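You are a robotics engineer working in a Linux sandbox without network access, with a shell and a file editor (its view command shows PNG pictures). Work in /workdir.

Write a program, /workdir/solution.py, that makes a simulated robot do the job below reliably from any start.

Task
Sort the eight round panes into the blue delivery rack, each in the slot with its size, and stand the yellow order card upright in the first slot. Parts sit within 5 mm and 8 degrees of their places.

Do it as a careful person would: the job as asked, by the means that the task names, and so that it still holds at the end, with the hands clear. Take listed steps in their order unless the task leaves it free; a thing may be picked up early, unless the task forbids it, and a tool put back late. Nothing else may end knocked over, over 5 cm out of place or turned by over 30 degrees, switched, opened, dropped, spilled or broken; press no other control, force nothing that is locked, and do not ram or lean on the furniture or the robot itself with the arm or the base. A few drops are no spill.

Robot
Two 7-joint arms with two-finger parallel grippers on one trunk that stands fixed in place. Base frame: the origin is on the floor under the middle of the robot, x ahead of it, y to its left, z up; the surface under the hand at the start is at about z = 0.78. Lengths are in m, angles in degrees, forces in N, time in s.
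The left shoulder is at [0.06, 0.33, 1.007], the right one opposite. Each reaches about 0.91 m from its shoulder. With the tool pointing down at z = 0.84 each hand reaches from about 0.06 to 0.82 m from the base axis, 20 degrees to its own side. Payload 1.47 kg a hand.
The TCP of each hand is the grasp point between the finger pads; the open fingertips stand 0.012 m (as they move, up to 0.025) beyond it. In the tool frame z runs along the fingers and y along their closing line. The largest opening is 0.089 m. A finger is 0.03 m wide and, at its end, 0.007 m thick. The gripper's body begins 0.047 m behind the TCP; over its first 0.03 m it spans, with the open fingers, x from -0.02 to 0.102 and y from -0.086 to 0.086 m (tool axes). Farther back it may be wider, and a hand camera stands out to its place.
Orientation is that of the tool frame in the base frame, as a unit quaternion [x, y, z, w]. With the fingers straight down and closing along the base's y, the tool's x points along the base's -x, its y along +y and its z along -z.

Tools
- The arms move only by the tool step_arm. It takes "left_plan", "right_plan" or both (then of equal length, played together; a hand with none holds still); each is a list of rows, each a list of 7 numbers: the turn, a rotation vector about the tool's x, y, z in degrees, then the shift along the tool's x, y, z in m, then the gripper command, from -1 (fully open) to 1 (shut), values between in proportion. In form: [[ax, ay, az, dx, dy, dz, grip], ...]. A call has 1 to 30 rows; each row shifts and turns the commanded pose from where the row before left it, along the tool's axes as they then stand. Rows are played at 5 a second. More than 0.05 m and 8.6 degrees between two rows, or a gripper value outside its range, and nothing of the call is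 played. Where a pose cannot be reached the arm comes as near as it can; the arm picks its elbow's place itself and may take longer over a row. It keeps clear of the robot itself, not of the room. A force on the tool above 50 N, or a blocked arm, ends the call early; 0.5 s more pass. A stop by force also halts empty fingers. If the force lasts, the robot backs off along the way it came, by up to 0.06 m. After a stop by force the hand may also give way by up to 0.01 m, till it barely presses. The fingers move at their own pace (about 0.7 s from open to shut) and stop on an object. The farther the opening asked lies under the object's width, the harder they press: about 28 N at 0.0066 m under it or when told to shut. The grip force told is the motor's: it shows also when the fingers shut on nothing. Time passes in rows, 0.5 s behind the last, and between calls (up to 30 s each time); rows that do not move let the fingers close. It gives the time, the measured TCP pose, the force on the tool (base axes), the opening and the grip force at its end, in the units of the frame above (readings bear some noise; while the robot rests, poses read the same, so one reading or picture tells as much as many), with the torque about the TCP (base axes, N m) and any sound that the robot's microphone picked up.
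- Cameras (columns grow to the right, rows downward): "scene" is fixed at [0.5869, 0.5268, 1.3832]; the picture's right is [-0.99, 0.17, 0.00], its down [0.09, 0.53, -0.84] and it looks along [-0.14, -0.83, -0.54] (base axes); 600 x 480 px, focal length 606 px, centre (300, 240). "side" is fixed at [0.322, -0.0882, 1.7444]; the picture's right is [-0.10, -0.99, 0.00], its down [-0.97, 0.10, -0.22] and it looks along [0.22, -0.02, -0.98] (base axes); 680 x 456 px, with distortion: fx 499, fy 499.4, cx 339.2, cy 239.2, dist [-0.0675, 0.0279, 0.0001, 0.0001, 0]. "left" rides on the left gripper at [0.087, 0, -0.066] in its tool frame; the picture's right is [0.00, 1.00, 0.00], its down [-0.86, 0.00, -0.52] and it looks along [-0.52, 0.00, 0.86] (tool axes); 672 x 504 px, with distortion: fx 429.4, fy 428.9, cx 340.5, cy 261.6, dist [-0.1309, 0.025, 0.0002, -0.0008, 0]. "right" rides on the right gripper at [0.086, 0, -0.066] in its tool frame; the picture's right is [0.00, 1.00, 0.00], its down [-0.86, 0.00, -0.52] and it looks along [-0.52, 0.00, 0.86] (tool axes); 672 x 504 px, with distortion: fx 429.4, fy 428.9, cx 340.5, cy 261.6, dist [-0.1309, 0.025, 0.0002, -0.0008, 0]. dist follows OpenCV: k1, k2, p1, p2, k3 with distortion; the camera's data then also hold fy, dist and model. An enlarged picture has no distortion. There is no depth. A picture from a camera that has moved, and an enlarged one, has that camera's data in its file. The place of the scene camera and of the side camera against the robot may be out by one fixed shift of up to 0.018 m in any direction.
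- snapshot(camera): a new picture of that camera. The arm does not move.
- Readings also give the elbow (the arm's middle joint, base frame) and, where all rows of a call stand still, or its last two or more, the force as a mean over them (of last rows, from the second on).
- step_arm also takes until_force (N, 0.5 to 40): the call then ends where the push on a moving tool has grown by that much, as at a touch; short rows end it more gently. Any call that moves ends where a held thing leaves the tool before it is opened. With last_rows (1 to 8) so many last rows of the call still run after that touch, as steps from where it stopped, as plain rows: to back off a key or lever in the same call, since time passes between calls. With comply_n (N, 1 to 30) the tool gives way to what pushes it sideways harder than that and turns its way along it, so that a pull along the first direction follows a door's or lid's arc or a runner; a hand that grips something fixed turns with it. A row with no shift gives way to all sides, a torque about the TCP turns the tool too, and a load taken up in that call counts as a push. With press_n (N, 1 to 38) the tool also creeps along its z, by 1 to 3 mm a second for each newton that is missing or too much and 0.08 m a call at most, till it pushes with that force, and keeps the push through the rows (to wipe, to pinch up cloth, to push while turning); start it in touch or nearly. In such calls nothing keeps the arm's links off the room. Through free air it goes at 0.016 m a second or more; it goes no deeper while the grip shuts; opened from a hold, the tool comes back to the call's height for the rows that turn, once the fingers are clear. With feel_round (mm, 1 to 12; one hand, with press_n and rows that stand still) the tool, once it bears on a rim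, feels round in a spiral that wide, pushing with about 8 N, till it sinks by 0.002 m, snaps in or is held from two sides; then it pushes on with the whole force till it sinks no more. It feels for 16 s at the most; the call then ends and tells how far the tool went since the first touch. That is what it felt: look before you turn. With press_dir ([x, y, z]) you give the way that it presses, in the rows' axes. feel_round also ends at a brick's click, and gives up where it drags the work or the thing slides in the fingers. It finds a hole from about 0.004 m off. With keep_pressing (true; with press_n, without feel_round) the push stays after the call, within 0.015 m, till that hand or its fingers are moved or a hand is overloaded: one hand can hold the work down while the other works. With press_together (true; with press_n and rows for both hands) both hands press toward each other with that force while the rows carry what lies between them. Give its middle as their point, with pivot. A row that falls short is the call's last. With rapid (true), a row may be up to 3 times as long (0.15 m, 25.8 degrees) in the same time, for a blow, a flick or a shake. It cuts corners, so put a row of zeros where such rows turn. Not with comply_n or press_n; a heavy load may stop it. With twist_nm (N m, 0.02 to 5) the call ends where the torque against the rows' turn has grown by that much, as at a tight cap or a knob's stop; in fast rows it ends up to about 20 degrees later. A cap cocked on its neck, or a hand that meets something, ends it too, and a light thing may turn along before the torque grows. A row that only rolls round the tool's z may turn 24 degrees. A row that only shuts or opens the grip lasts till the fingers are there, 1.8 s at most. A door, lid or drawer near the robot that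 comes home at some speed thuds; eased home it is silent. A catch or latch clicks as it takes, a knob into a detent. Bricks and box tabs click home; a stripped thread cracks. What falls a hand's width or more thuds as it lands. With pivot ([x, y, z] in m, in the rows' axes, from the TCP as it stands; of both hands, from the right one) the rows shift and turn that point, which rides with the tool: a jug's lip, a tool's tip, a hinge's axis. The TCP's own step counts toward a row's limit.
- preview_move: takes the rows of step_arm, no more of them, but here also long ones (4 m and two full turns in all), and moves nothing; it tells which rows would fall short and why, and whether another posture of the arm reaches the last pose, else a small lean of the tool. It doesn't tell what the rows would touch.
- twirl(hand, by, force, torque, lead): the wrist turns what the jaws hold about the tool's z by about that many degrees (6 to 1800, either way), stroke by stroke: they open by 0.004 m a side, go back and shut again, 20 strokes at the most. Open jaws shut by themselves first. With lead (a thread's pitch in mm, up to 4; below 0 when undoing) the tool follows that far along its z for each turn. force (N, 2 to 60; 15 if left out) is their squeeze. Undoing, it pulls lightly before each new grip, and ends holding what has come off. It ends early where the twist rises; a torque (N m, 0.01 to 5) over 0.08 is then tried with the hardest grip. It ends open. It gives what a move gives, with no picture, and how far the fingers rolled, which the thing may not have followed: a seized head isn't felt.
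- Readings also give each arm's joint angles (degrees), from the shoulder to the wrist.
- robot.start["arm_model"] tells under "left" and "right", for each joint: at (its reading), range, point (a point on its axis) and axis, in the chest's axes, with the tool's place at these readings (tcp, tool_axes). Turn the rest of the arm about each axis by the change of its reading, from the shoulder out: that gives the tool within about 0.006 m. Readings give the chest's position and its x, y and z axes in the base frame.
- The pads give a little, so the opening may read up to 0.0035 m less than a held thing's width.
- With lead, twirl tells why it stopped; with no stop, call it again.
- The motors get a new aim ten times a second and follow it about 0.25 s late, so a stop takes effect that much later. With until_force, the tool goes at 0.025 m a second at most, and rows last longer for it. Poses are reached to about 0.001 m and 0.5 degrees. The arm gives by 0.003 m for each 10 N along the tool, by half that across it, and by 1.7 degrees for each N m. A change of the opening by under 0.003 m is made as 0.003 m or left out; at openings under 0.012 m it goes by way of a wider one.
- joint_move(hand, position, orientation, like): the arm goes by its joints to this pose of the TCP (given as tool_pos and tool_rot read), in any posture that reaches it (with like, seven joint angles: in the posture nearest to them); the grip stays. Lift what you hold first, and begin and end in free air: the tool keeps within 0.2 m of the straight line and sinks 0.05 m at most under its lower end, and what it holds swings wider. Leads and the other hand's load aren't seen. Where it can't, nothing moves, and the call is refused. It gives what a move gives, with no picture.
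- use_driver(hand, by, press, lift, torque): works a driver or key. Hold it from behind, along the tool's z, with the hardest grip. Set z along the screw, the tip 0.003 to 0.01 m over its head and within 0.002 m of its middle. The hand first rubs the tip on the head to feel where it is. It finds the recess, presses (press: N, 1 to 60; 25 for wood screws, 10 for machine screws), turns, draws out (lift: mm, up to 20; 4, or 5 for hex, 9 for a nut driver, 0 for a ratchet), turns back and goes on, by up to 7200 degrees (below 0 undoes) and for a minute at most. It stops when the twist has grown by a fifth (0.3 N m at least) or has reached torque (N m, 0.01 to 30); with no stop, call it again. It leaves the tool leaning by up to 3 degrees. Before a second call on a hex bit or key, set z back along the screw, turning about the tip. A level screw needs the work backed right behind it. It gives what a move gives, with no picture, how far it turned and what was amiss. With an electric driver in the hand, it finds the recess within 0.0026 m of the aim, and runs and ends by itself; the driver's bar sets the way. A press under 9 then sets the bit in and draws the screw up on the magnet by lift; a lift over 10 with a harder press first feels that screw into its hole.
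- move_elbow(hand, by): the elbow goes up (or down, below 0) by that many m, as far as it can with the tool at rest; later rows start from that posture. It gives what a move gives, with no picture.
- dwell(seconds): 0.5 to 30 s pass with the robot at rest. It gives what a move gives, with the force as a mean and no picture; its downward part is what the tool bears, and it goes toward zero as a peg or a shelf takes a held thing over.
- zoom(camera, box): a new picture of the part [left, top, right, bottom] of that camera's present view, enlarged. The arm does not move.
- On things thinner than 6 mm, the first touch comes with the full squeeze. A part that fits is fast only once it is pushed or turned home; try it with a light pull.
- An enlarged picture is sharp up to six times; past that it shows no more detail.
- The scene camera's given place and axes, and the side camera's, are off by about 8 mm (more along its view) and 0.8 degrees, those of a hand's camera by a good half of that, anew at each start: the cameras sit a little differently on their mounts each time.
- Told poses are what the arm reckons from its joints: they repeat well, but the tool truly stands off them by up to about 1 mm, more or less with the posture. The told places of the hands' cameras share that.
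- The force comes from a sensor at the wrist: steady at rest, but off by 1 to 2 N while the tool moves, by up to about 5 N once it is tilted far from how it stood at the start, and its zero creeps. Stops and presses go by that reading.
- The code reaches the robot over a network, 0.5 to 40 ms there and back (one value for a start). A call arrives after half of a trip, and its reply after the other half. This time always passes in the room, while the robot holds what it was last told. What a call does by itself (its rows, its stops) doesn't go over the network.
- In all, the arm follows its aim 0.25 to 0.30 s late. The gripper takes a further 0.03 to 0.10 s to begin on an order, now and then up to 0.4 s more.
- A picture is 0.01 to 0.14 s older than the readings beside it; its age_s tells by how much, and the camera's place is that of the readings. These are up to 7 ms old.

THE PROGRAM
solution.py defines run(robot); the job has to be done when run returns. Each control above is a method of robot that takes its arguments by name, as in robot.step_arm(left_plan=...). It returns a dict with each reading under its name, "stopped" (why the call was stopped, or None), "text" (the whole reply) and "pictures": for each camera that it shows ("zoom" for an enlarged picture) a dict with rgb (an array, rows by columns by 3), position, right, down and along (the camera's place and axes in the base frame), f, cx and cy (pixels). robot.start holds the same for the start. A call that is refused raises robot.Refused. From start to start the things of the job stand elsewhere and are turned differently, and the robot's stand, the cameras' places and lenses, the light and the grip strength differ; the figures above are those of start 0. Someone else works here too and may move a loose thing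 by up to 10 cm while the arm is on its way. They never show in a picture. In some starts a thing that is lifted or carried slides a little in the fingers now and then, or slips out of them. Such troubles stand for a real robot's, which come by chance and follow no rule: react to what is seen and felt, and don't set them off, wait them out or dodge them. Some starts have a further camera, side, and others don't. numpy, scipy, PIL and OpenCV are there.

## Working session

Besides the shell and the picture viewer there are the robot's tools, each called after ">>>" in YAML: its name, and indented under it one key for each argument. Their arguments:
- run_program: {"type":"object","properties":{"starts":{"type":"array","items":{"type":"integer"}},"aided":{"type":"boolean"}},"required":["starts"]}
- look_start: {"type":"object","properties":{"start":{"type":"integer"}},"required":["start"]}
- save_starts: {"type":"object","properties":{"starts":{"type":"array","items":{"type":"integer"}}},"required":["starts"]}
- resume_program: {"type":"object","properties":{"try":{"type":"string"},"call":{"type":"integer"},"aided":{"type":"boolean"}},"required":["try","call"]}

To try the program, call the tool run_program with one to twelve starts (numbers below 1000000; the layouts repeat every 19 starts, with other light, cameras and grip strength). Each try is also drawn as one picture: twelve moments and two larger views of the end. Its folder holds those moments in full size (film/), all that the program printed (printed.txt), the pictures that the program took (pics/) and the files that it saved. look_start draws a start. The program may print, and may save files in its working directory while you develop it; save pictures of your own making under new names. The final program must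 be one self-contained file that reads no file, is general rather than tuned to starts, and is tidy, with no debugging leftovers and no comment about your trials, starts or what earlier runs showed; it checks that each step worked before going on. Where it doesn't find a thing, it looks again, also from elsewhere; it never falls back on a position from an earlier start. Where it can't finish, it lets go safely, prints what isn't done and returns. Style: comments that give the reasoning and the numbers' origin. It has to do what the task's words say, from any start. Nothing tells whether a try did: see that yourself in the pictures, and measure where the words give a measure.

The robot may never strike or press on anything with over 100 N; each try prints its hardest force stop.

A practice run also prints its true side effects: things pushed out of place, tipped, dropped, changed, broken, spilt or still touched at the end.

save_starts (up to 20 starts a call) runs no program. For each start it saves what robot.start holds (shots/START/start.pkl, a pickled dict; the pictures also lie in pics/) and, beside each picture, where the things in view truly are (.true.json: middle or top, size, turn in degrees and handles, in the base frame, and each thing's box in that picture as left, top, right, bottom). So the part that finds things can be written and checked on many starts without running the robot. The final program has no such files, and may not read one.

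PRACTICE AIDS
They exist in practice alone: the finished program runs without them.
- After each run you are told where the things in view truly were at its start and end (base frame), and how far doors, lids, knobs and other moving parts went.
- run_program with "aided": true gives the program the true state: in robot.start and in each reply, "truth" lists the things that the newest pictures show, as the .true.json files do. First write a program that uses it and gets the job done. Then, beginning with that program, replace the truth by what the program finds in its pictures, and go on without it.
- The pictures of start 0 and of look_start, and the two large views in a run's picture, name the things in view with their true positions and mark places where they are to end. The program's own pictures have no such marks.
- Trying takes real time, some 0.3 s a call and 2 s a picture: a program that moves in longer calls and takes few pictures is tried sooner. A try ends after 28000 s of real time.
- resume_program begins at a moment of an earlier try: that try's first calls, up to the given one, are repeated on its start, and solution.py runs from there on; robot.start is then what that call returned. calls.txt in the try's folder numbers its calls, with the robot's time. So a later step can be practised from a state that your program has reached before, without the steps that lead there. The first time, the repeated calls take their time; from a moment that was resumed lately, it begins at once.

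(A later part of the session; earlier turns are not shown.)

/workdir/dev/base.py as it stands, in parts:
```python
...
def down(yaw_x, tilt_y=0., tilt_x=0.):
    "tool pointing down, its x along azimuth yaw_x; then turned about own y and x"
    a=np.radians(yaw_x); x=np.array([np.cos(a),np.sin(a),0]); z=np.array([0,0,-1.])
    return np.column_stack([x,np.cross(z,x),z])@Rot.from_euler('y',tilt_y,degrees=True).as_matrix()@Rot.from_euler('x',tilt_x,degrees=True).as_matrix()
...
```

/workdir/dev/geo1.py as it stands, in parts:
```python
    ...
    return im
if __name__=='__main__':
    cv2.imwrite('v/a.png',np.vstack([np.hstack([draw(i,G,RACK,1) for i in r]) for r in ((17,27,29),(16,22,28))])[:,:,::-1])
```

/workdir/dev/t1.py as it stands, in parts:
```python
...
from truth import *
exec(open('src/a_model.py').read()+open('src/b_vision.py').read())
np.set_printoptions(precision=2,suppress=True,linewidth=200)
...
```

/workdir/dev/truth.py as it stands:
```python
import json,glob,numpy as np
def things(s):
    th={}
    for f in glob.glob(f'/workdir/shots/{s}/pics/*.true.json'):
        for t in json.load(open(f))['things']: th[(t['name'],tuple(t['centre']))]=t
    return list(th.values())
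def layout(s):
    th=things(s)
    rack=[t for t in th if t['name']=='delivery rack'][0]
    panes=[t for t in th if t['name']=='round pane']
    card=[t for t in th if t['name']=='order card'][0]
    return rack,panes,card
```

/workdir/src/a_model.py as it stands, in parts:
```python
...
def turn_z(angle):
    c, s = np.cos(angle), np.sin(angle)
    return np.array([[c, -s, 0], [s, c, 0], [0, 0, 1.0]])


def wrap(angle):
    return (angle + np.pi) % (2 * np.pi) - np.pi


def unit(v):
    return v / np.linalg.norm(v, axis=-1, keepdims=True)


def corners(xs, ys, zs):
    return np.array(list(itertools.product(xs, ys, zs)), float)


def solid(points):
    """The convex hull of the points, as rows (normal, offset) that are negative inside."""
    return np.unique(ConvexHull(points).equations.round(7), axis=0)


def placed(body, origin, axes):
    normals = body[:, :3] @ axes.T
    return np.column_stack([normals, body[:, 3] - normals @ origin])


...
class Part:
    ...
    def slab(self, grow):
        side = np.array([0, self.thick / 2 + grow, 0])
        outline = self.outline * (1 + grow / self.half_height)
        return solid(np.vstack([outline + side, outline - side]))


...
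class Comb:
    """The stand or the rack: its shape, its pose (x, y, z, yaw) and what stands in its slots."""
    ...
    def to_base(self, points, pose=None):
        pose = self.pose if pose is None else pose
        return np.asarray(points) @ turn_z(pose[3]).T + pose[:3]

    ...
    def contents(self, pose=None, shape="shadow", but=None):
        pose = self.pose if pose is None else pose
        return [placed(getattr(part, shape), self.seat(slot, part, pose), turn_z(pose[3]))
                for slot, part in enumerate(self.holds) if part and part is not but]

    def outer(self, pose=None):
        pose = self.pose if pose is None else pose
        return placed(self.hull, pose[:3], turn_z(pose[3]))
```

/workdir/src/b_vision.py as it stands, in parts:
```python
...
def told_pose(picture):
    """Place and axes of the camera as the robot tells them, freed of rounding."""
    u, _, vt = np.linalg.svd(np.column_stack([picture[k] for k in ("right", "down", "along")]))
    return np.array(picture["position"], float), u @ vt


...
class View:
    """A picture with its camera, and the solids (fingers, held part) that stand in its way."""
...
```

```bash
cd /workdir; cat > src/c_arm.py <<'E'

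# ---------------------------------------------------------------------------------------------
# Moving
#
# A tool pose is six numbers: x, y, z of the TCP, then yaw (where the tool's x points), lean
# (about the closing line, so within a held pane's plane) and tip. With lean and tip at zero the
# fingers point straight down. Yaw is not wrapped, so that it tells how far the wrist is wound.
# ---------------------------------------------------------------------------------------------
FINGERS_DOWN = np.diag([1.0, -1.0, -1.0])
FULL_GAP = 0.089
WORK_GAP = 0.019       # 7 mm to each side of a pane, and the fingers still clear its neighbours
FINGERTIP = 0.025      # beyond the TCP, with the fingers nearly shut
WRIST_BACK, WRIST_SIDE = 0.247, 0.076  # from the TCP to the wrist's middle, by the arm's model
MAX_STRETCH = 0.640    # shoulder to wrist; the straight arm has 0.649
MAX_WIND = np.radians(160)             # the last joint ends at 175 degrees
# What the hand fills, in the tool's axes: the jaws at the working gap, and the body with the
# camera on one side and a box on the other.
JAW_POINTS = np.vstack([corners((-0.016, 0.016), (-y, y), [z]) for y, z in
                        ((0.0165, FINGERTIP), (0.0215, 0.008), (0.0255, -0.02))])
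KNUCKLE_POINTS = np.vstack([corners((-0.016, 0.016), (-y, y), [z]) for y, z in
                            ((0.024, -0.018), (0.038, -0.033), (0.06, -0.047))])
BODY_POINTS = corners((-0.07, 0.115), (-0.086, 0.086), (-0.047, -0.25))


class Trouble(Exception):
    """A step did not go as it should."""


def tool_axes(pose):
    return Rotation.from_euler("ZYX", np.asarray(pose)[..., 3:] * [1, -1, 1]).as_matrix() @ FINGERS_DOWN


def between(waypoints, step, turn):
    """Poses along the straight legs through the waypoints, at most `step` m and `turn` degrees
    apart; the first waypoint is left out."""
    poses = []
    for a, b in zip(waypoints[:-1], waypoints[1:]):
        n = int(max(np.linalg.norm((b - a)[:3]) / step, np.degrees(np.linalg.norm((b - a)[3:])) / turn)) + 1
        poses += [a + (b - a) * (k + 1) / n for k in range(n)]
    return np.array(poses)


def raised(pose, height):
    return pose + np.array([0, 0, height, 0, 0, 0])


class Hand:
    def __init__(self, robot, name):
        self.robot, self.name, self.side = robot, name, 1 if name == "left" else -1
        start = robot.start
        self.shoulder = np.add(start["chest position"], start["arm_model"][name]["point"][0])
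        self.grip, self.error, self.mounts, self.held = -1.0, None, [], None
        self.take_in(start)

    def take_in(self, reply):
        self.reply = reply
        self.gap = reply[f"{self.name}_finger_gap"]
        self.told = (np.array(reply[f"{self.name}_tool_pos"]),
                     Rotation.from_quat(reply[f"{self.name}_tool_rot"]).as_matrix())
        self.set_pose(*self.told)

    def set_pose(self, position, axes):
        yaw, lean, tip = Rotation.from_matrix(axes @ FINGERS_DOWN).as_euler("ZYX") * [1, -1, 1]
        wound = self.heading(position) + self.side * np.radians(self.reply[f"{self.name}_joint angles"][6])
        self.pose = np.array([*position, wound + wrap(yaw - wound), lean, tip])

    def heading(self, position):
        return np.arctan2(position[1] - self.shoulder[1], position[0] - self.shoulder[0])

    def unwound(self, position, yaw):
        """The same yaw, counted so that the wrist is wound least."""
        return self.heading(position) + wrap(yaw - self.heading(position))

    def strain(self, poses):
        """How far the arm is stretched and the wrist wound at each pose, with the elbow up."""
        poses = np.atleast_2d(poses)
        axes = tool_axes(poses)
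        flange = poses[:, :3] - WRIST_BACK * axes[:, :, 2]
        outward = flange - self.shoulder - 0.2 * UP  # from about where the elbow is
        x, y = (outward * axes[:, :, 0]).sum(1), (outward * axes[:, :, 1]).sum(1)
        wrist = flange - WRIST_SIDE * unit(x[:, None] * axes[:, :, 0] + y[:, None] * axes[:, :, 1])
        rough = poses[:, 3] - self.heading(poses.T)
        return np.linalg.norm(wrist - self.shoulder, axis=1), abs(rough + wrap(np.arctan2(y, x) - rough))

    def reaches(self, poses):
        stretch, wind = self.strain(poses)
        return bool((stretch < MAX_STRETCH).all() and (wind < MAX_WIND).all())

    def within_reach(self, pose):
        """The pose, drawn toward the shoulder as far as needed to reach it with ease."""
        pose = np.array(pose, float)
        for _ in range(60):
            if self.strain(pose)[0][0] < MAX_STRETCH - 0.015:
                break
            pose[:2] += 0.01 * unit(self.shoulder[:2] - pose[:2])
        return pose

    def rows(self, poses):
        poses = np.vstack([self.pose, poses])
        axes = tool_axes(poses)
        turns = Rotation.from_matrix(axes[:-1].transpose(0, 2, 1) @ axes[1:]).as_rotvec(degrees=True)
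        shifts = np.einsum("nij,ni->nj", axes[:-1], np.diff(poses[:, :3], axis=0))
        return np.column_stack([turns, shifts, np.full(len(turns), self.grip)]).tolist()

    def play(self, rows, **options):
        for k in range(0, len(rows), 30):
            self.take_in(self.robot.step_arm(**{f"{self.name}_plan": rows[k:k + 30]}, **options))
            if self.reply["stopped"]:
                break
        return self.reply["stopped"]

    def go(self, *waypoints):
        """Through free air. A still row at each waypoint keeps the arm from cutting the corner."""
        legs, last = [], self.pose
        for waypoint in waypoints:
            if abs(waypoint - last).max() > 1e-4:
                legs += [between([last, waypoint], 0.025 if self.held else 0.04, 7), [waypoint]]
                last = waypoint
        if not legs:
            return
        stopped = self.play(self.rows(np.vstack(legs)))
        if stopped:
            raise Trouble(f"the {self.name} hand was stopped on its way: {stopped}")
        if np.linalg.norm((self.pose - last)[:3]) > 0.006 or abs(self.pose - last)[3:].max() > 0.04:
            raise Trouble(f"the {self.name} hand fell short of its pose")

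    def feel_to(self, pose, force):
        """Slowly to the pose; true if a touch of that many N ended the move."""
        return bool(self.play(self.rows(between([self.pose, pose], 0.005, 4)), until_force=force))

    def set_gap(self, gap):
        self.grip = 1 - 2 * gap / FULL_GAP
        self.play([[0, 0, 0, 0, 0, 0, self.grip]])

    def force(self):
        """The mean force on the resting tool."""
        self.take_in(self.robot.dwell(seconds=0.8))
        return np.array(self.reply[f"{self.name}_mean force"])

    def raise_elbow(self):
        """Into the posture with shoulder, elbow and wrist in one upright plane. From there the
        arm can stretch fully in any direction ahead without a joint coming to its end."""
        heading = self.heading(self.pose)
        like = [-self.side * np.degrees(heading), 0, 0, 90, 0, 90, self.side * np.degrees(self.pose[3] - heading)]
        self.take_in(self.robot.joint_move(
            hand=self.name, position=self.pose[:3].tolist(), like=[float(a) for a in like],
            orientation=Rotation.from_matrix(tool_axes(self.pose)).as_quat().tolist()))

    def look(self):
        picture = self.robot.snapshot(camera=self.name)["pictures"][self.name]
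        eye, axes = told_pose(picture)
        # The camera's told pose is steadier than the tool's, so the tool's is taken from it, by
        # way of the mean of their offsets.
        self.mounts.append(np.column_stack([self.told[1].T @ axes, self.told[1].T @ (eye - self.told[0])]))
        mount = np.mean(self.mounts, axis=0)
        tool = axes @ Rotation.from_matrix(mount[:, :3]).as_matrix().T
        self.set_pose(eye - tool @ mount[:, 3], tool)
        blinds = [placed(solid(points * [1.2, 1.1, 1] + [0, 0, 0.002]), self.pose[:3], tool)
                  for points in (JAW_POINTS, KNUCKLE_POINTS)]
        if self.held:
            blinds.append(placed(self.held.body(0.003), self.pose[:3], tool))
        return View(picture, np.zeros(6) if self.error is None else self.error, blinds)

    def viewpoint(self, target, distance, yaw, lean, tip=0.0):
        """The pose that has the camera look at the target from that distance. Angles are in
        degrees; a lean of 31 looks straight down."""
        pose = np.array([*target, *np.radians([yaw, lean, tip])])
        pose[:3] -= tool_axes(pose) @ (np.array([0.087, 0, -0.066]) + distance * np.array([-0.52, 0, 0.86]))
        return self.within_reach(pose)

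E
cat > src/d_plan.py <<'E'

# ---------------------------------------------------------------------------------------------
# Planning
# ---------------------------------------------------------------------------------------------
LEANS = np.radians([0, 10, -10, 20, -20, 30, -30, 38, -38])
OVER_RIBS = 0.02     # a lifted part's lower edge over the ribs
OVER_ALL = RIB_TOP + 0.112 + 0.025  # and over the table when carried: the tallest pane and 25 mm


class Grasp:
    """How a part sits in the fingers: pinched by its faces, the tool leaning in its plane."""

    def __init__(self, part, lean):
        self.part, self.lean = part, lean
        # The fingertips reach 32 mm over the edge, or less where a corner of theirs would come
        # within 5 mm of the ribs.
        edge = part.half_height / np.cos(lean) if part.is_card else part.half_height
        tips = max(edge - 0.032, (RIB_TOP + 0.005 + 0.015 * abs(np.sin(lean)) - part.seat) / np.cos(lean))
        self.middle = np.array([0, 0, tips + FINGERTIP])  # of the part, in the tool's axes

    def axes(self):
        """The part's axes in the tool's."""
        return tool_axes([0, 0, 0, 0, self.lean, 0]).T

    def outline(self):
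        return self.part.outline @ self.axes().T + self.middle

    def body(self, grow=0.0):
        return placed(self.part.slab(grow), self.middle, self.axes())

    def pose(self, hand, comb, slot, side, lean):
        """The tool's pose with the part standing in the slot; side 1 has the tool turned round."""
        seat = comb.seat(slot, self.part)
        pose = np.array([*seat, hand.unwound(seat, comb.pose[3] + side * np.pi), lean, 0])
        pose[:3] -= tool_axes(pose) @ self.middle
        return pose


class Room:
    """What a hand and its load must keep clear of."""

    def __init__(self, combs, but):
        self.bodies = [b for comb in combs for b in [comb.outer(), *comb.contents(shape="body", but=but)]]
        self.points = np.vstack(
            [comb.to_base(corners((-RIB_X, RIB_X), np.linspace(-COMB_Y, COMB_Y, 12), [RIB_TOP])) for comb in combs]
            + [comb.to_base(part.outline + [0, SLOT_Y[slot], part.seat]) for comb in combs
               for slot, part in enumerate(comb.holds) if part and part is not but])
        # The leaflet stands behind the combs, 0.265 m high and leaning back by about 30 degrees.
        # Take it as near as it can be: with its foot at their farthest corner.
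        foot = max(comb.to_base(corners(comb.x_range, (-COMB_Y, COMB_Y), [0]))[:, 0].max() for comb in combs)
        self.bodies.append(solid(np.vstack([corners((foot, 2), (-1, 1), [TABLE]),
                                            corners((foot + 0.15, 2), (-1, 1), [TABLE + 0.27])])))
        self.hand = [(JAW_POINTS, solid(JAW_POINTS), 0.001), (KNUCKLE_POINTS, solid(KNUCKLE_POINTS), 0.001),
                     (BODY_POINTS, solid(BODY_POINTS), 0.006)]

    def free(self, poses, grasp=None):
        axes = tool_axes(poses)
        shapes = self.hand + ([(grasp.outline(), grasp.body(), 0.014)] if grasp else [])
        in_tool = np.einsum("nij,nki->nkj", axes, self.points - poses[:, None, :3])
        for points, body, margin in shapes:
            in_base = np.einsum("nij,kj->nki", axes, points) + poses[:, None, :3]
            for p, b in [(in_tool, body), *((in_base, b) for b in self.bodies)]:
                if (p @ b[:, :3].T + b[:, 3]).max(-1).min() < margin:
                    return False
        return True


def way_out(hand, room, comb, slot, grasp, side, lean):
    """The way from a slot to free air as (cost, [lifted, ..., over everything]), or None; the
    way in is the same backward. Straight up is best. Where the arm can't reach that high so far
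    out, the part first goes sideways in its own plane, past its neighbours, then inward."""
    part = grasp.part
    seated = grasp.pose(hand, comb, slot, side, lean)
    bottom = part.seat - part.half_height
    lifted = raised(seated, RIB_TOP + OVER_RIBS - bottom)
    if not hand.reaches([seated, lifted]) or not room.free(between([lifted, seated], 0.015, 5)):
        return None
    rise, along = OVER_ALL - RIB_TOP - OVER_RIBS, turn_z(comb.pose[3])[:2, 0]
    options = corners(np.arange(-4, 5) * 0.04, (1, 0.67, 0.33, 0), np.arange(5) * 0.04)
    bends, ends = np.tile(lifted, (2, len(options), 1))
    bends[:, :2] += options[:, :1] * along
    bends[:, 2] += options[:, 1] * rise
    ends[:, :2] = bends[:, :2] + options[:, 2:] * unit(hand.shoulder[:2] - bends[:, :2])
    ends[:, 2] += rise
    stretch, wind = np.max([hand.strain(p) for p in (bends, ends, np.tile(lifted, (len(options), 1)))], axis=0)
    # In metres of detour. A nearly straight arm follows its aim less well, a lean loads the pads
    # with a twist, and a camera that leans below the fingers sees the comb badly.
    costs = (abs(options[:, 0]) + options[:, 2] + 0.03 * (1 - options[:, 1])
             + 6 * np.maximum(0, stretch - 0.62) + 0.2 * abs(lean) + 0.15 * max(0, -lean))
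    for k in np.argsort(costs, kind="stable"):
        if stretch[k] < MAX_STRETCH and wind[k] < MAX_WIND:
            if room.free(between([lifted, bends[k], ends[k]], 0.015, 5), grasp):
                return costs[k], [lifted, bends[k], ends[k]]
    return None


def plan_carry(hands, room, part, source, target):
    """The best way for one hand to take the part from one (comb, slot) to another, as (cost,
    hand, grasp, side at the source, way there, side at the target, way there); None if none."""
    plans = []
    for hand, lean in itertools.product(hands, LEANS):
        grasp = Grasp(part, lean)
        outs = [way_out(hand, room, *source, grasp, side, lean) for side in (0, 1)]
        ins = [way_out(hand, room, *target, grasp, side, lean) for side in (0, 1)] if any(outs) else []
        for (side_out, out), (side_in, into) in itertools.product(enumerate(outs), enumerate(ins)):
            if out and into and hand.reaches(between([out[1][-1], into[1][-1]], 0.03, 10)):
                # The same side at both ends keeps the writing facing the front of the row.
                turned = (side_out != side_in) * (1.0 if part.is_card else 0.15)
                plans.append((out[0] + into[0] + turned, hand, grasp, side_out, out[1], side_in, into[1]))
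    return min(plans, key=lambda plan: plan[0], default=None)

E
cat > dev/t2.py <<'E'
import sys,pickle,time; sys.path.insert(0,'dev')
from truth import *
exec(''.join(open(f'src/{n}.py').read() for n in ('a_model','b_vision','c_arm','d_plan')))
np.set_printoptions(precision=2,suppress=True,linewidth=200)
class R: start=pickle.load(open('shots/0/start.pkl','rb'))
hands=[Hand(R,'left'),Hand(R,'right')]
def combs(s):
    rack,panes,card=layout(s)
    r=Comb('rack'); a=np.radians(rack['yaw']); r.pose=np.array([rack['centre'][0]-.014*np.cos(a),rack['centre'][1]-.014*np.sin(a),.78,a])
    st=Comb('stand'); c=[p for p in panes if p['size'][0]==0.095][0]; st.pose=np.array([*c['centre'][:2],.78,np.radians(c['yaw'])])
    st.holds=[PARTS[k] for k in (0,4,1,6,3,8,2,7,5)]
    return st,r
if __name__=='__main__':
  for s in range(19):
    st,r=combs(s); out=[]; t=time.time()
    for part in PARTS[::-1]:
        k=st.holds.index(part); p=plan_carry(hands,Room([st,r],part),part,(st,k),(r,part.slot))
        out.append('---' if p is None else f"{p[1].name[0]}{np.degrees(p[2].lean):.0f}{'F' if p[3]!=p[5] else ''}({p[0]:.2f})")
        st.holds[k]=None; r.holds[part.slot]=part
    print(s,*[f'{o:12s}' for o in out],round(time.time()-t))
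E
python3 dev/t2.py
```

```text
0 r0(0.10)     r20(0.18)    r0(0.04)     r20(0.20)    r0(0.00)     r0(0.04)     r0(0.09)     r0(0.00)     r0(0.00)     1
1 l0(0.04)     l0(0.04)     l0(0.04)     l0(0.04)     r0(0.00)     r0(0.04)     l10(0.08)    r0(0.00)     r0(0.01)     2
2 l0(0.00)     l0(0.00)     l0(0.00)     l0(0.03)     r0(0.04)     l0(0.10)     l10(0.13)    r0(0.04)     r0(0.00)     1
3 l10(0.07)    l10(0.11)    r0(0.06)     l10(0.12)    r0(0.00)     r10(0.07)    l20(0.20)    r0(0.00)     r0(0.00)     1
4 r0(0.04)     r0(0.09)     r0(0.00)     r10(0.11)    r0(0.00)     r0(0.00)     r0(0.03)     r0(0.00)     r0(0.00)     2
5 r0(0.00)     r0(0.04)     r0(0.00)     r0(0.04)     r0(0.00)     r0(0.00)     r0(0.00)     r0(0.00)     r0(0.00)     1
6 r10(0.18)    r38(0.34)    r0(0.04)     l20(0.34)    r0(0.00)     l0(0.05)     l0(0.00)     l0(0.00)     l0(0.00)     1
7 r0(0.06)     l30F(0.36)   r0(0.00)     l30F(0.40)   r0(0.00)     r0(0.00)     r0(0.06)     r0(0.00)     r0(0.00)     1
8 r20(0.18)    r38(0.27)    r0(0.08)     r38(0.31)    r0(0.03)     r10(0.11)    r20(0.18)    r0(0.04)     r0(0.00)     1
9 r38(0.40)    l30(0.31)    r10(0.18)    l20(0.18)    r0(0.04)     l0(0.04)     l0(0.00)     l0(0.00)     l0(0.00)     1
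10 l0(0.04)     l0(0.09)     r0(0.08)     l10(0.21)    r0(0.00)     r10(0.11)    r20(0.21)    r0(0.00)     r0(0.00)     1
11 l10(0.13)    l0(0.08)     l0(0.04)     l0(0.00)     l0(0.00)     l0(0.00)     l0(0.00)     l0(0.00)     l0(0.00)     1
12 r30(0.25)    l30(0.28)    r10(0.17)    l10(0.13)    l0(0.06)     l0(0.03)     l0(0.00)     l0(0.00)     l0(0.00)     1
13 l0(0.00)     l0(0.14)     l0(0.00)     l0(0.21)     l0(0.04)     l0(0.04)     l0(0.05)     l0(0.09)     l10(0.11)    1
14 l0(0.05)     l10(0.17)    l0(0.07)     l30(0.27)    l20(0.23)    l38(0.42)    ---          r20F(0.36)   r0(0.16)     1
15 l0(0.00)     l0(0.00)     l0(0.00)     l0(0.00)     l0(0.05)     r0(0.00)     r0(0.04)     r0(0.00)     r0(0.00)     2
16 r20(0.29)    l38(0.27)    r0(0.05)     l30(0.21)    r0(0.00)     r0(0.06)     l10(0.11)    r0(0.00)     r0(0.00)     1
17 r0(0.16)     l20(0.20)    r0(0.00)     l20(0.14)    r0(0.00)     r0(0.00)     l0(0.04)     r0(0.00)     l0(0.00)     1
18 r0(0.05)     r0(0.11)     r0(0.00)     r10(0.11)    r0(0.00)     r0(0.00)     r0(0.04)     r0(0.00)     r0(0.00)     2
```

```bash
cd /workdir; ls; ls src dev runs; cat src/a_model.py
```

```text
dev
pics
runs
shots
solution.py
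src
start0
summ.py
v
dev:
ba.py
base.py
e1.py
e2.py
e3.py
geo0.py
geo1.py
geo2.py
kin.py
t1.py
t2.py
truth.py

runs:
002_start0
003_start0
004_start0

src:
a_model.py
b_vision.py
c_arm.py
d_plan.py
"""Sort the eight round panes and the order card from the brown stand into the blue rack."""
import itertools

import cv2
import numpy as np
from scipy.optimize import least_squares, linear_sum_assignment
from scipy.spatial import ConvexHull
from scipy.spatial.transform import Rotation

# ---------------------------------------------------------------------------------------------
# Shapes (m), measured in close pictures from the hand cameras.
#
# Stand and rack are the same comb of ten ribs; the rack has a label strip beside it as well.
# A comb's frame: origin on the table under the middle slot, x along the slots (toward the
# labels), y along the row from the card's slot (number 0) to the 145 slot (number 8), z up.
# ---------------------------------------------------------------------------------------------
TABLE = 0.78                     # from the task; the fit of each comb refines it
PITCH = 0.031
SLOT_Y = (np.arange(9) - 4) * PITCH
SLOT_HALF = np.array([0.0013] + [0.0029] * 8)
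RIB_X, RIB_TOP, COMB_Y = 0.052, 0.059, 0.143
CHAMFER_Y, CHAMFER_Z = 0.0035, 0.005
PLATE_X, PLATE_TOP = 0.064, 0.012
LABEL_X, LABEL_TOP = 0.0915, 0.037
STOP_X, STOP_TOP = 0.037, 0.053  # the end stops of the card's slot
VEE_TIP = 0.014                  # a pane rests in a V with 30 degree flanks, which centres it
UP = np.array([0.0, 0.0, 1.0])


def turn_z(angle):
    c, s = np.cos(angle), np.sin(angle)
    return np.array([[c, -s, 0], [s, c, 0], [0, 0, 1.0]])


def wrap(angle):
    return (angle + np.pi) % (2 * np.pi) - np.pi


def unit(v):
    return v / np.linalg.norm(v, axis=-1, keepdims=True)


def corners(xs, ys, zs):
    return np.array(list(itertools.product(xs, ys, zs)), float)


def solid(points):
    """The convex hull of the points, as rows (normal, offset) that are negative inside."""
    return np.unique(ConvexHull(points).equations.round(7), axis=0)


def placed(body, origin, axes):
    normals = body[:, :3] @ axes.T
    return np.column_stack([normals, body[:, 3] - normals @ origin])


def hidden(points, eye, bodies):
    """Which of the points have one of the solids between them and the eye."""
    blocked = np.zeros(len(points), bool)
    for body in bodies:
        height = points @ body[:, :3].T + body[:, 3] + 2e-5  # a point on a face is outside
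        climb = (eye - points) @ body[:, :3].T
        crossing = -height / np.where(climb == 0, 1e-12, climb)
        blocked |= np.where(climb < 0, crossing, 0).max(1) < np.where(climb >= 0, crossing, 1).min(1)
    return blocked


class Part:
    """A pane or the card. Its frame is that of a comb, with the origin in its own middle."""

    def __init__(self, slot):
        self.slot = slot  # where it belongs in the rack, by the labels CARD, 75, 85, ... 145
        self.is_card = slot == 0
        if self.is_card:
            self.name, self.thick, self.seat = "the order card", 0.002, 0.062
            self.half_width, self.half_height = 0.036, 0.028
            self.outline = corners((-0.036, 0.036), [0], (-0.028, 0.028))[[0, 1, 3, 2]]
        else:
            radius = 0.0325 + 0.005 * slot
            self.name, self.thick = f"the {2000 * radius:.0f} mm pane", 0.005
            self.half_width = self.half_height = radius
            self.seat = VEE_TIP + radius / np.cos(np.radians(30))
            a = np.linspace(0, 2 * np.pi, 24, endpoint=False)
            self.outline = radius * np.column_stack([np.cos(a), 0 * a, np.sin(a)])
        self.body = self.slab(0)
        self.shadow = self.slab(0.003)  # with room for its play in a slot

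    def slab(self, grow):
        side = np.array([0, self.thick / 2 + grow, 0])
        outline = self.outline * (1 + grow / self.half_height)
        return solid(np.vstack([outline + side, outline - side]))


PARTS = [Part(slot) for slot in range(9)]


class Comb:
    """The stand or the rack: its shape, its pose (x, y, z, yaw) and what stands in its slots."""

    def __init__(self, name):
        self.name, self.is_rack = name, name == "rack"
        self.pose, self.holds = None, [None] * 9
        self.x_range = (-PLATE_X, LABEL_X if self.is_rack else PLATE_X)

        def block(y0, y1, z0, z1):
            return [(y0, z0), (y1, z0), (y1, z1), (y0, z1)]

        # Every piece is a profile in (y, z) drawn out along x.
        prisms = [(block(-COMB_Y, COMB_Y, 0, PLATE_TOP), *self.x_range)]
        shoulder = RIB_TOP - CHAMFER_Z
        for a, b in zip([-COMB_Y, *(SLOT_Y + SLOT_HALF)], [*(SLOT_Y - SLOT_HALF), COMB_Y]):
            prisms.append(([(a, PLATE_TOP), (b, PLATE_TOP), (b, shoulder), (b - CHAMFER_Y, RIB_TOP),
                            (a + CHAMFER_Y, RIB_TOP), (a, shoulder)], -RIB_X, RIB_X))
        if self.is_rack:
            prisms.append((block(-COMB_Y, COMB_Y, PLATE_TOP, LABEL_TOP), RIB_X + 0.001, LABEL_X))
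        self.bodies, middles, spans = [], [], []
        for profile, x0, x1 in prisms:
            near, far = (np.array([[x, y, z] for y, z in profile]) for x in (x0, x1))
            self.bodies.append(solid(np.vstack([near, far])))
            for a, b in [*zip(near, far), *zip(near, np.roll(near, 1, 0)), *zip(far, np.roll(far, 1, 0))]:
                n = int(np.ceil(np.linalg.norm(b - a) / 0.011))
                middles += [a + (b - a) * (k + 0.5) / n for k in range(n)]
                spans += [(b - a) / n] * n
        self.middles, self.spans = np.array(middles), np.array(spans)  # its edges, in short pieces
        # The slots' floors are too dark to show an edge, so they only serve to hide others.
        self.bodies.append(solid(corners((-0.05, 0.05), (-0.14, 0.14), (0.001, 0.035))))
        self.hull = solid(np.vstack([corners((-RIB_X, RIB_X), (-COMB_Y, COMB_Y), (0, RIB_TOP)),
                                     corners(self.x_range, (-COMB_Y, COMB_Y), (0, PLATE_TOP)),
                                     corners(self.x_range[1:], (-COMB_Y, COMB_Y),
                                             [LABEL_TOP if self.is_rack else 0])]))

    def to_base(self, points, pose=None):
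        pose = self.pose if pose is None else pose
        return np.asarray(points) @ turn_z(pose[3]).T + pose[:3]

    def seat(self, slot, part, pose=None):
        """Where the part's middle is when it stands in that slot."""
        return self.to_base([0, SLOT_Y[slot], part.seat], pose)

    def contents(self, pose=None, shape="shadow", but=None):
        pose = self.pose if pose is None else pose
        return [placed(getattr(part, shape), self.seat(slot, part, pose), turn_z(pose[3]))
                for slot, part in enumerate(self.holds) if part and part is not but]

    def outer(self, pose=None):
        pose = self.pose if pose is None else pose
        return placed(self.hull, pose[:3], turn_z(pose[3]))
```

```bash
cd /workdir; cat src/b_vision.py
```

```text
# ---------------------------------------------------------------------------------------------
# Seeing
# ---------------------------------------------------------------------------------------------
def told_pose(picture):
    """Place and axes of the camera as the robot tells them, freed of rounding."""
    u, _, vt = np.linalg.svd(np.column_stack([picture[k] for k in ("right", "down", "along")]))
    return np.array(picture["position"], float), u @ vt


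def corrected(pose, error):
    """A camera's pose after the error of its mount (shift, rotation vector; in its own axes)."""
    return pose[0] + pose[1] @ error[:3], pose[1] @ Rotation.from_rotvec(error[3:]).as_matrix()


def sample(image, uv):
    """The image's values at pixel places of any shape."""
    flat = uv.reshape(-1, 2).astype(np.float32)
    rows = np.resize(flat, (len(flat) // 1024 + 1, 1024, 2))  # remap takes only short rows
    values = cv2.remap(image, rows, None, cv2.INTER_LINEAR, borderMode=cv2.BORDER_REPLICATE)
    return values.reshape(-1, *image.shape[2:])[:len(flat)].reshape(*uv.shape[:-1], *image.shape[2:])


class View:
    """A picture with its camera, and the solids (fingers, held part) that stand in its way."""

    def __init__(self, picture, error=np.zeros(6), blinds=()):
        self.rgb, self.blinds = np.ascontiguousarray(picture["rgb"]), list(blinds)
        self.told = told_pose(picture)
        self.eye, self.axes = corrected(self.told, error)
        self.focal = np.array([picture["f"], picture.get("fy", picture["f"])])
        self.centre = np.array([picture["cx"], picture["cy"]]) - 0.5  # pixel middles at whole numbers
        self.dist = np.array(picture.get("dist", np.zeros(5)), float)
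        self.size = np.array(self.rgb.shape[1::-1])
        # The root lifts the dark wood's edges to about the strength of the bright ones.
        self.tone = cv2.GaussianBlur(np.sqrt(self.rgb.astype(np.float32) / 255), (0, 0), 0.6)
        # Colour is judged against the median of the picture, which is the grey table: that takes
        # out the camera's cast and the brightness of the room.
        logs = np.log(cv2.GaussianBlur(self.rgb.astype(np.float32), (0, 0), 1.2) + 6)
        red, green, blue = np.moveaxis(logs, -1, 0)
        self.light, self.warm, self.green = (
            a - np.float32(np.median(a[::4, ::4])) for a in (green, red - blue, green - (red + blue) / 2))

    def project(self, points):
        q = (np.asarray(points) - self.eye) @ self.axes
        # The lens model holds only near the picture; what is far outside stays outside.
        x, y = np.moveaxis(np.clip(q[..., :2] / np.maximum(q[..., 2:], 1e-3), -1.3, 1.3), -1, 0)
        k1, k2, p1, p2, k3 = self.dist
        r = x * x + y * y
        s = 1 + r * (k1 + r * (k2 + r * k3))
        return self.centre + self.focal * np.stack([x * s + 2 * p1 * x * y + p2 * (r + 2 * x * x),
                                                    y * s + p1 * (r + 2 * y * y) + 2 * p2 * x * y], -1)

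    def rays(self, uv):
        """Directions through the pixels, in the camera's axes."""
        matrix = np.array([[self.focal[0], 0, self.centre[0]], [0, self.focal[1], self.centre[1]], [0, 0, 1]])
        flat = cv2.undistortPointsIter(np.asarray(uv, float).reshape(-1, 1, 2), matrix, self.dist,
                                       None, None, (cv2.TERM_CRITERIA_COUNT, 20, 0))
        return np.column_stack([flat[:, 0], np.ones(len(flat))])

    def shows(self, points, bodies=()):
        uv = self.project(points)
        seen = ((uv > 3) & (uv < self.size - 4)).all(1)
        seen[seen] = ~hidden(points[seen], self.eye, [*self.blinds, *bodies])
        return seen

    def colour(self, name):
        """How surely each pixel has the colour of the named thing, from 0 to 1."""
        def above(image, low, high):
            return np.clip((image - low) / (high - low), 0, 1)

        if name == "rack":
            return above(-self.warm, 0.25, 0.45)
        yellow = above(self.warm, 0.4, 0.6) * above(self.green, 0.12, 0.2)
        if name == "card":
            return yellow
        return np.maximum(yellow, above(self.warm, 0.08, 0.2) * above(-self.light, 0.15, 0.4))

    def edge_profiles(self, middles, spans, reach):
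        """For short pieces of edge: their pixel places and normals, and the strength of the
        picture's gradient along each normal, in half pixels out to `reach` pixels either way."""
        uv = self.project(middles)
        along = self.project(middles + spans / 2) - self.project(middles - spans / 2)
        normal = unit(along + 1e-9)[:, ::-1] * [1, -1]
        steps = np.arange(-2 * reach - 1, 2 * reach + 2) / 2
        places = (uv[:, None, None] + normal[:, None, None] * steps[:, None, None]
                  + along[:, None, None] * np.linspace(-0.36, 0.36, 4)[:, None])
        profile = sample(self.tone, places).mean(2)
        return uv, normal, np.linalg.norm(profile[:, 2:] - profile[:, :-2], axis=-1)


def mount_error(views):
    """The error of a hand camera's mount, from features that several of its pictures share:
    with the right error, the two rays to each feature meet. None if the pictures don't tell."""
    sift, features, pairs = cv2.SIFT_create(1500, contrastThreshold=0.01), [], []
    for view in views:
        points, codes = sift.detectAndCompute(cv2.cvtColor(view.rgb, cv2.COLOR_RGB2GRAY), None)
        if len(points) > 20:
            # OpenCV's SIFT tells its places a quarter pixel too far right and down.
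            features.append((view.told, view.rays(np.array([p.pt for p in points]) - 0.25), codes))
    for (pose_a, rays_a, codes_a), (pose_b, rays_b, codes_b) in itertools.combinations(features, 2):
        good = [m for m, second in cv2.BFMatcher().knnMatch(codes_a, codes_b, k=2)
                if m.distance < 0.72 * second.distance][::2]
        if len(good) > 10 and np.linalg.norm(pose_a[0] - pose_b[0]) > 0.04:
            pairs.append((pose_a, rays_a[[m.queryIdx for m in good]], pose_b, rays_b[[m.trainIdx for m in good]]))

    def misses(error):
        out = []
        for pose_a, rays_a, pose_b, rays_b in pairs:
            (eye_a, axes_a), (eye_b, axes_b) = corrected(pose_a, error), corrected(pose_b, error)
            a, b, base = rays_a @ axes_a.T, rays_b @ axes_b.T, eye_b - eye_a
            scale = np.sqrt((np.cross(base, a) ** 2 + np.cross(base, b) ** 2).sum(1))
            out.append(views[0].focal[0] * (np.cross(a, b) @ base) / scale)
        return np.concatenate(out)

    if len(pairs) < 6:
        return None
    error = np.zeros(6)
    for pixels in (5, 1, 0.4):
        error = least_squares(misses, error, loss="cauchy", f_scale=pixels, x_scale=[1e-3] * 3 + [3e-3] * 3).x
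    # The task gives about 5 mm and half a degree; five times that is a false fit.
    sound = (abs(misses(error)) < 1).sum() > 300 and abs(error[:3]).max() < 0.025 and abs(error[3:]).max() < 0.045
    return error if sound else None


def guess_comb(comb, views):
    """Rough poses of the comb, from where its colour fills its outline on a map of the table."""
    cell = 0.004
    xs, ys = np.arange(0.1, 0.95, cell), np.arange(-0.7, 0.7, cell)  # all that the arms can reach
    ground = np.stack(np.meshgrid(xs, ys, [0.0], indexing="ij"), -1).reshape(-1, 3)
    votes, counts = np.zeros(len(ground)), np.zeros(len(ground))
    for view in views:
        # A place is under the comb only if the colour shows both at its top and lower down.
        top, low = ground + UP * (TABLE + RIB_TOP - 0.004), ground + UP * (TABLE + LABEL_TOP)
        seen, colour = view.shows(top), view.colour(comb.name)
        votes += seen * np.minimum(sample(colour, view.project(top)), sample(colour, view.project(low)))
        counts += seen
    chart = np.where(counts > 0, votes / np.maximum(counts, 1) - 0.3, 0).reshape(len(xs), len(ys))
    offsets = np.stack(np.meshgrid(*[np.arange(-48, 49) * cell] * 2, [0.0], indexing="ij"), -1)[:, :, 0]
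    yaws, scores = np.radians(np.arange(0, 180, 4)), []
    for yaw in yaws:
        local = abs(offsets @ turn_z(yaw))
        beyond = np.maximum(local[..., 0] - RIB_X, local[..., 1] - COMB_Y)
        stencil = (beyond < 0) - 1.0 * ((beyond > 0.004) & (beyond < 0.025))
        scores.append(cv2.filter2D(chart.astype(np.float32), -1, stencil.astype(np.float32),
                                   borderType=cv2.BORDER_CONSTANT))
    k, i, j = np.unravel_index(np.argmax(scores), np.shape(scores))
    return np.array([xs[i], ys[j], TABLE if comb.pose is None else comb.pose[2], yaws[k]])


def fit_comb(comb, pose, views, others=(), shift=0.004, turn=1.5, free_height=False):
    """Lay the comb's edges on those of the pictures, searching `shift` m and `turn` degrees round
    the pose. Gives the pose and the share of the visible edges that were found in place."""
    free = [0, 1, 3, 2] if free_height else [0, 1, 3]

    def measure(pose, metres):
        # Glass bends the rays, so edges behind a pane count as hidden.
        bodies = [*others, *comb.contents(pose), *(placed(b, pose[:3], turn_z(pose[3])) for b in comb.bodies)]
        middles, spans = comb.to_base(comb.middles, pose), comb.spans @ turn_z(pose[3]).T
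        reach = int(np.ceil(max(metres * v.focal[0] / (v.eye[2] - pose[2] - RIB_TOP) for v in views))) + 2
        slopes, strengths = [np.zeros((0, 4))], [np.zeros((0, 4 * reach + 1))]
        for view in views:
            seen = view.shows(middles, bodies)
            if seen.any():
                uv, normal, strength = view.edge_profiles(middles[seen], spans[seen], reach)
                slopes.append(np.column_stack([  # pixels across the edge for each unit of the pose
                    ((view.project(comb.to_base(comb.middles[seen], pose + 1e-5 * step)) - uv) * normal).sum(1) / 1e-5
                    for step in np.eye(4)]))
                strengths.append(strength)
        strength = np.vstack(strengths)
        peak = np.zeros(strength.shape, bool)
        peak[:, 1:-1] = (strength[:, 1:-1] > strength[:, :-2]) & (strength[:, 1:-1] >= strength[:, 2:])
        # Grain and wood figure give gradients of about 0.01, true edges several times that.
        return np.vstack(slopes), strength, peak * strength ** 2 / (strength ** 2 + 0.02 ** 2), 2 * reach

    pose = np.array(pose, float)
    while shift > 0.0015:  # a grid search, made finer each round
        slope, _, weight, middle = measure(pose, shift + np.radians(turn) * 0.1)
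        if len(slope) < 30:
            return pose, 0.0
        grid = corners(*[np.linspace(-1, 1, 13)] * 3) * [shift, shift, np.radians(turn)]
        blur = max(1.5, np.median(np.hypot(slope[:, 0], slope[:, 1])) * shift / 6)
        spread = cv2.GaussianBlur(weight.astype(np.float32), (6 * int(blur) + 7, 1), blur)
        index = np.clip(np.rint(2 * grid @ slope[:, [0, 1, 3]].T).astype(int) + middle, 0, 2 * middle)
        pose[[0, 1, 3]] += grid[spread[np.arange(len(slope)), index].sum(1).argmax()]
        shift, turn = shift / 3, turn / 3
    for pixels in (1.2, 0.8, 0.5):  # then least squares on the nearest peaks
        slope, strength, weight, middle = measure(pose, 0.001)
        if len(slope) < 30:
            return pose, 0.0
        rows, across = np.arange(len(slope)), (np.arange(2 * middle + 1) - middle) / 2
        k = np.clip((weight / (1 + (across / 1.5) ** 2)).argmax(1), 1, 2 * middle - 1)
        before, at, after = (strength[rows, k + d] for d in (-1, 0, 1))
        offset = across[k] + np.clip((after - before) / (4 * (2 * at - before - after) + 1e-9), -0.25, 0.25)
        step = np.zeros(len(free))
        for _ in range(6):
            root = np.sqrt(weight[rows, k]) / (1 + ((offset - slope[:, free] @ step) / pixels) ** 2)
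            step = np.linalg.lstsq(slope[:, free] * root[:, None], offset * root, rcond=None)[0]
        pose[free] += step
    return pose, float(np.mean(weight[rows, k] * (abs(offset) < 0.75)))


def mean_at(views, image_of, points, bodies=()):
    """The mean of a map of the pictures at those of the points that show; nan if none does."""
    values = np.concatenate([sample(image_of(v), v.project(points))[v.shows(points, bodies)] for v in views])
    return values.mean() if len(values) > 3 else np.nan


def colour_fit(comb, pose, views, others=()):
    """The least share of the comb's colour on any rib, less the most beyond either end. Edges
    alone would fit as well one slot further on."""
    def share(y):
        points = comb.to_base(corners(np.linspace(-0.04, 0.04, 9), (y - 0.002, y + 0.002), [RIB_TOP]), pose)
        return mean_at(views, lambda v: v.colour(comb.name), points, others)

    ribs = [share(y) for y in np.linspace(-4.35, 4.35, 10) * PITCH]
    beyond = [share(y) for y in (-5.5 * PITCH, 5.5 * PITCH)]
    return ribs, beyond


def facing(comb, pose, views):
    """How clearly the comb points this way round: the rack by the print on its label strip,
    the stand by the yellow card in its first slot."""
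    if comb.is_rack:
        xs = np.linspace(0.064, 0.086, 12)
        paper = comb.to_base(corners(xs, SLOT_Y[:-1] + PITCH / 2, [LABEL_TOP]), pose)
        digits = comb.to_base(corners(xs, np.add.outer(SLOT_Y[1:], [-0.002, 0.002]).ravel(), [LABEL_TOP]), pose)
        ribs = [placed(solid(corners((-RIB_X, RIB_X), (-COMB_Y, COMB_Y), (0, RIB_TOP))), pose[:3], turn_z(pose[3]))]
        value = mean_at(views, lambda v: v.light, paper, ribs) - mean_at(views, lambda v: v.light, digits, ribs)
    else:
        card = corners(np.linspace(-0.03, 0.03, 7), SLOT_Y[:1], np.linspace(0.065, 0.088, 5))
        value = mean_at(views, lambda v: v.colour("card"), comb.to_base(card, pose))
    return np.nan_to_num(value)


def rim_scores(comb, views):
    """For each pane slot and each size: how clearly the pictures show such a rim there."""
    scores = np.zeros((8, 8))
    leans = np.radians([-1.2, -0.6, 0, 0.6, 1.2])  # 0.8 mm of play over the slot's depth
    for slot, part in itertools.product(range(1, 9), PARTS[1:]):
        a = np.linspace(-0.5, np.pi + 0.5, 50)
        rim = part.half_width * np.column_stack([np.cos(a), 0 * a, np.sin(a)])
        spans = np.gradient(rim, axis=0) @ turn_z(comb.pose[3]).T
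        high = rim[:, 2] + part.seat > RIB_TOP + 0.003
        totals = []
        for lean in leans:
            found = []
            for view, face in itertools.product(views, (-0.0025, 0.0025)):
                local = rim + [0, SLOT_Y[slot] + face, part.seat]
                local[:, 1] += lean * (local[:, 2] - 0.04)
                points = comb.to_base(local)
                seen = high & view.shows(points)
                if seen.any():
                    strength = view.edge_profiles(points[seen], spans[seen], 1)[2].max(1)
                    found.append(strength ** 2 / (strength ** 2 + 0.08 ** 2))
            totals.append(np.concatenate(found).mean() if found else 0)
        scores[slot - 1, part.slot - 1] = max(totals)
    return scores
```

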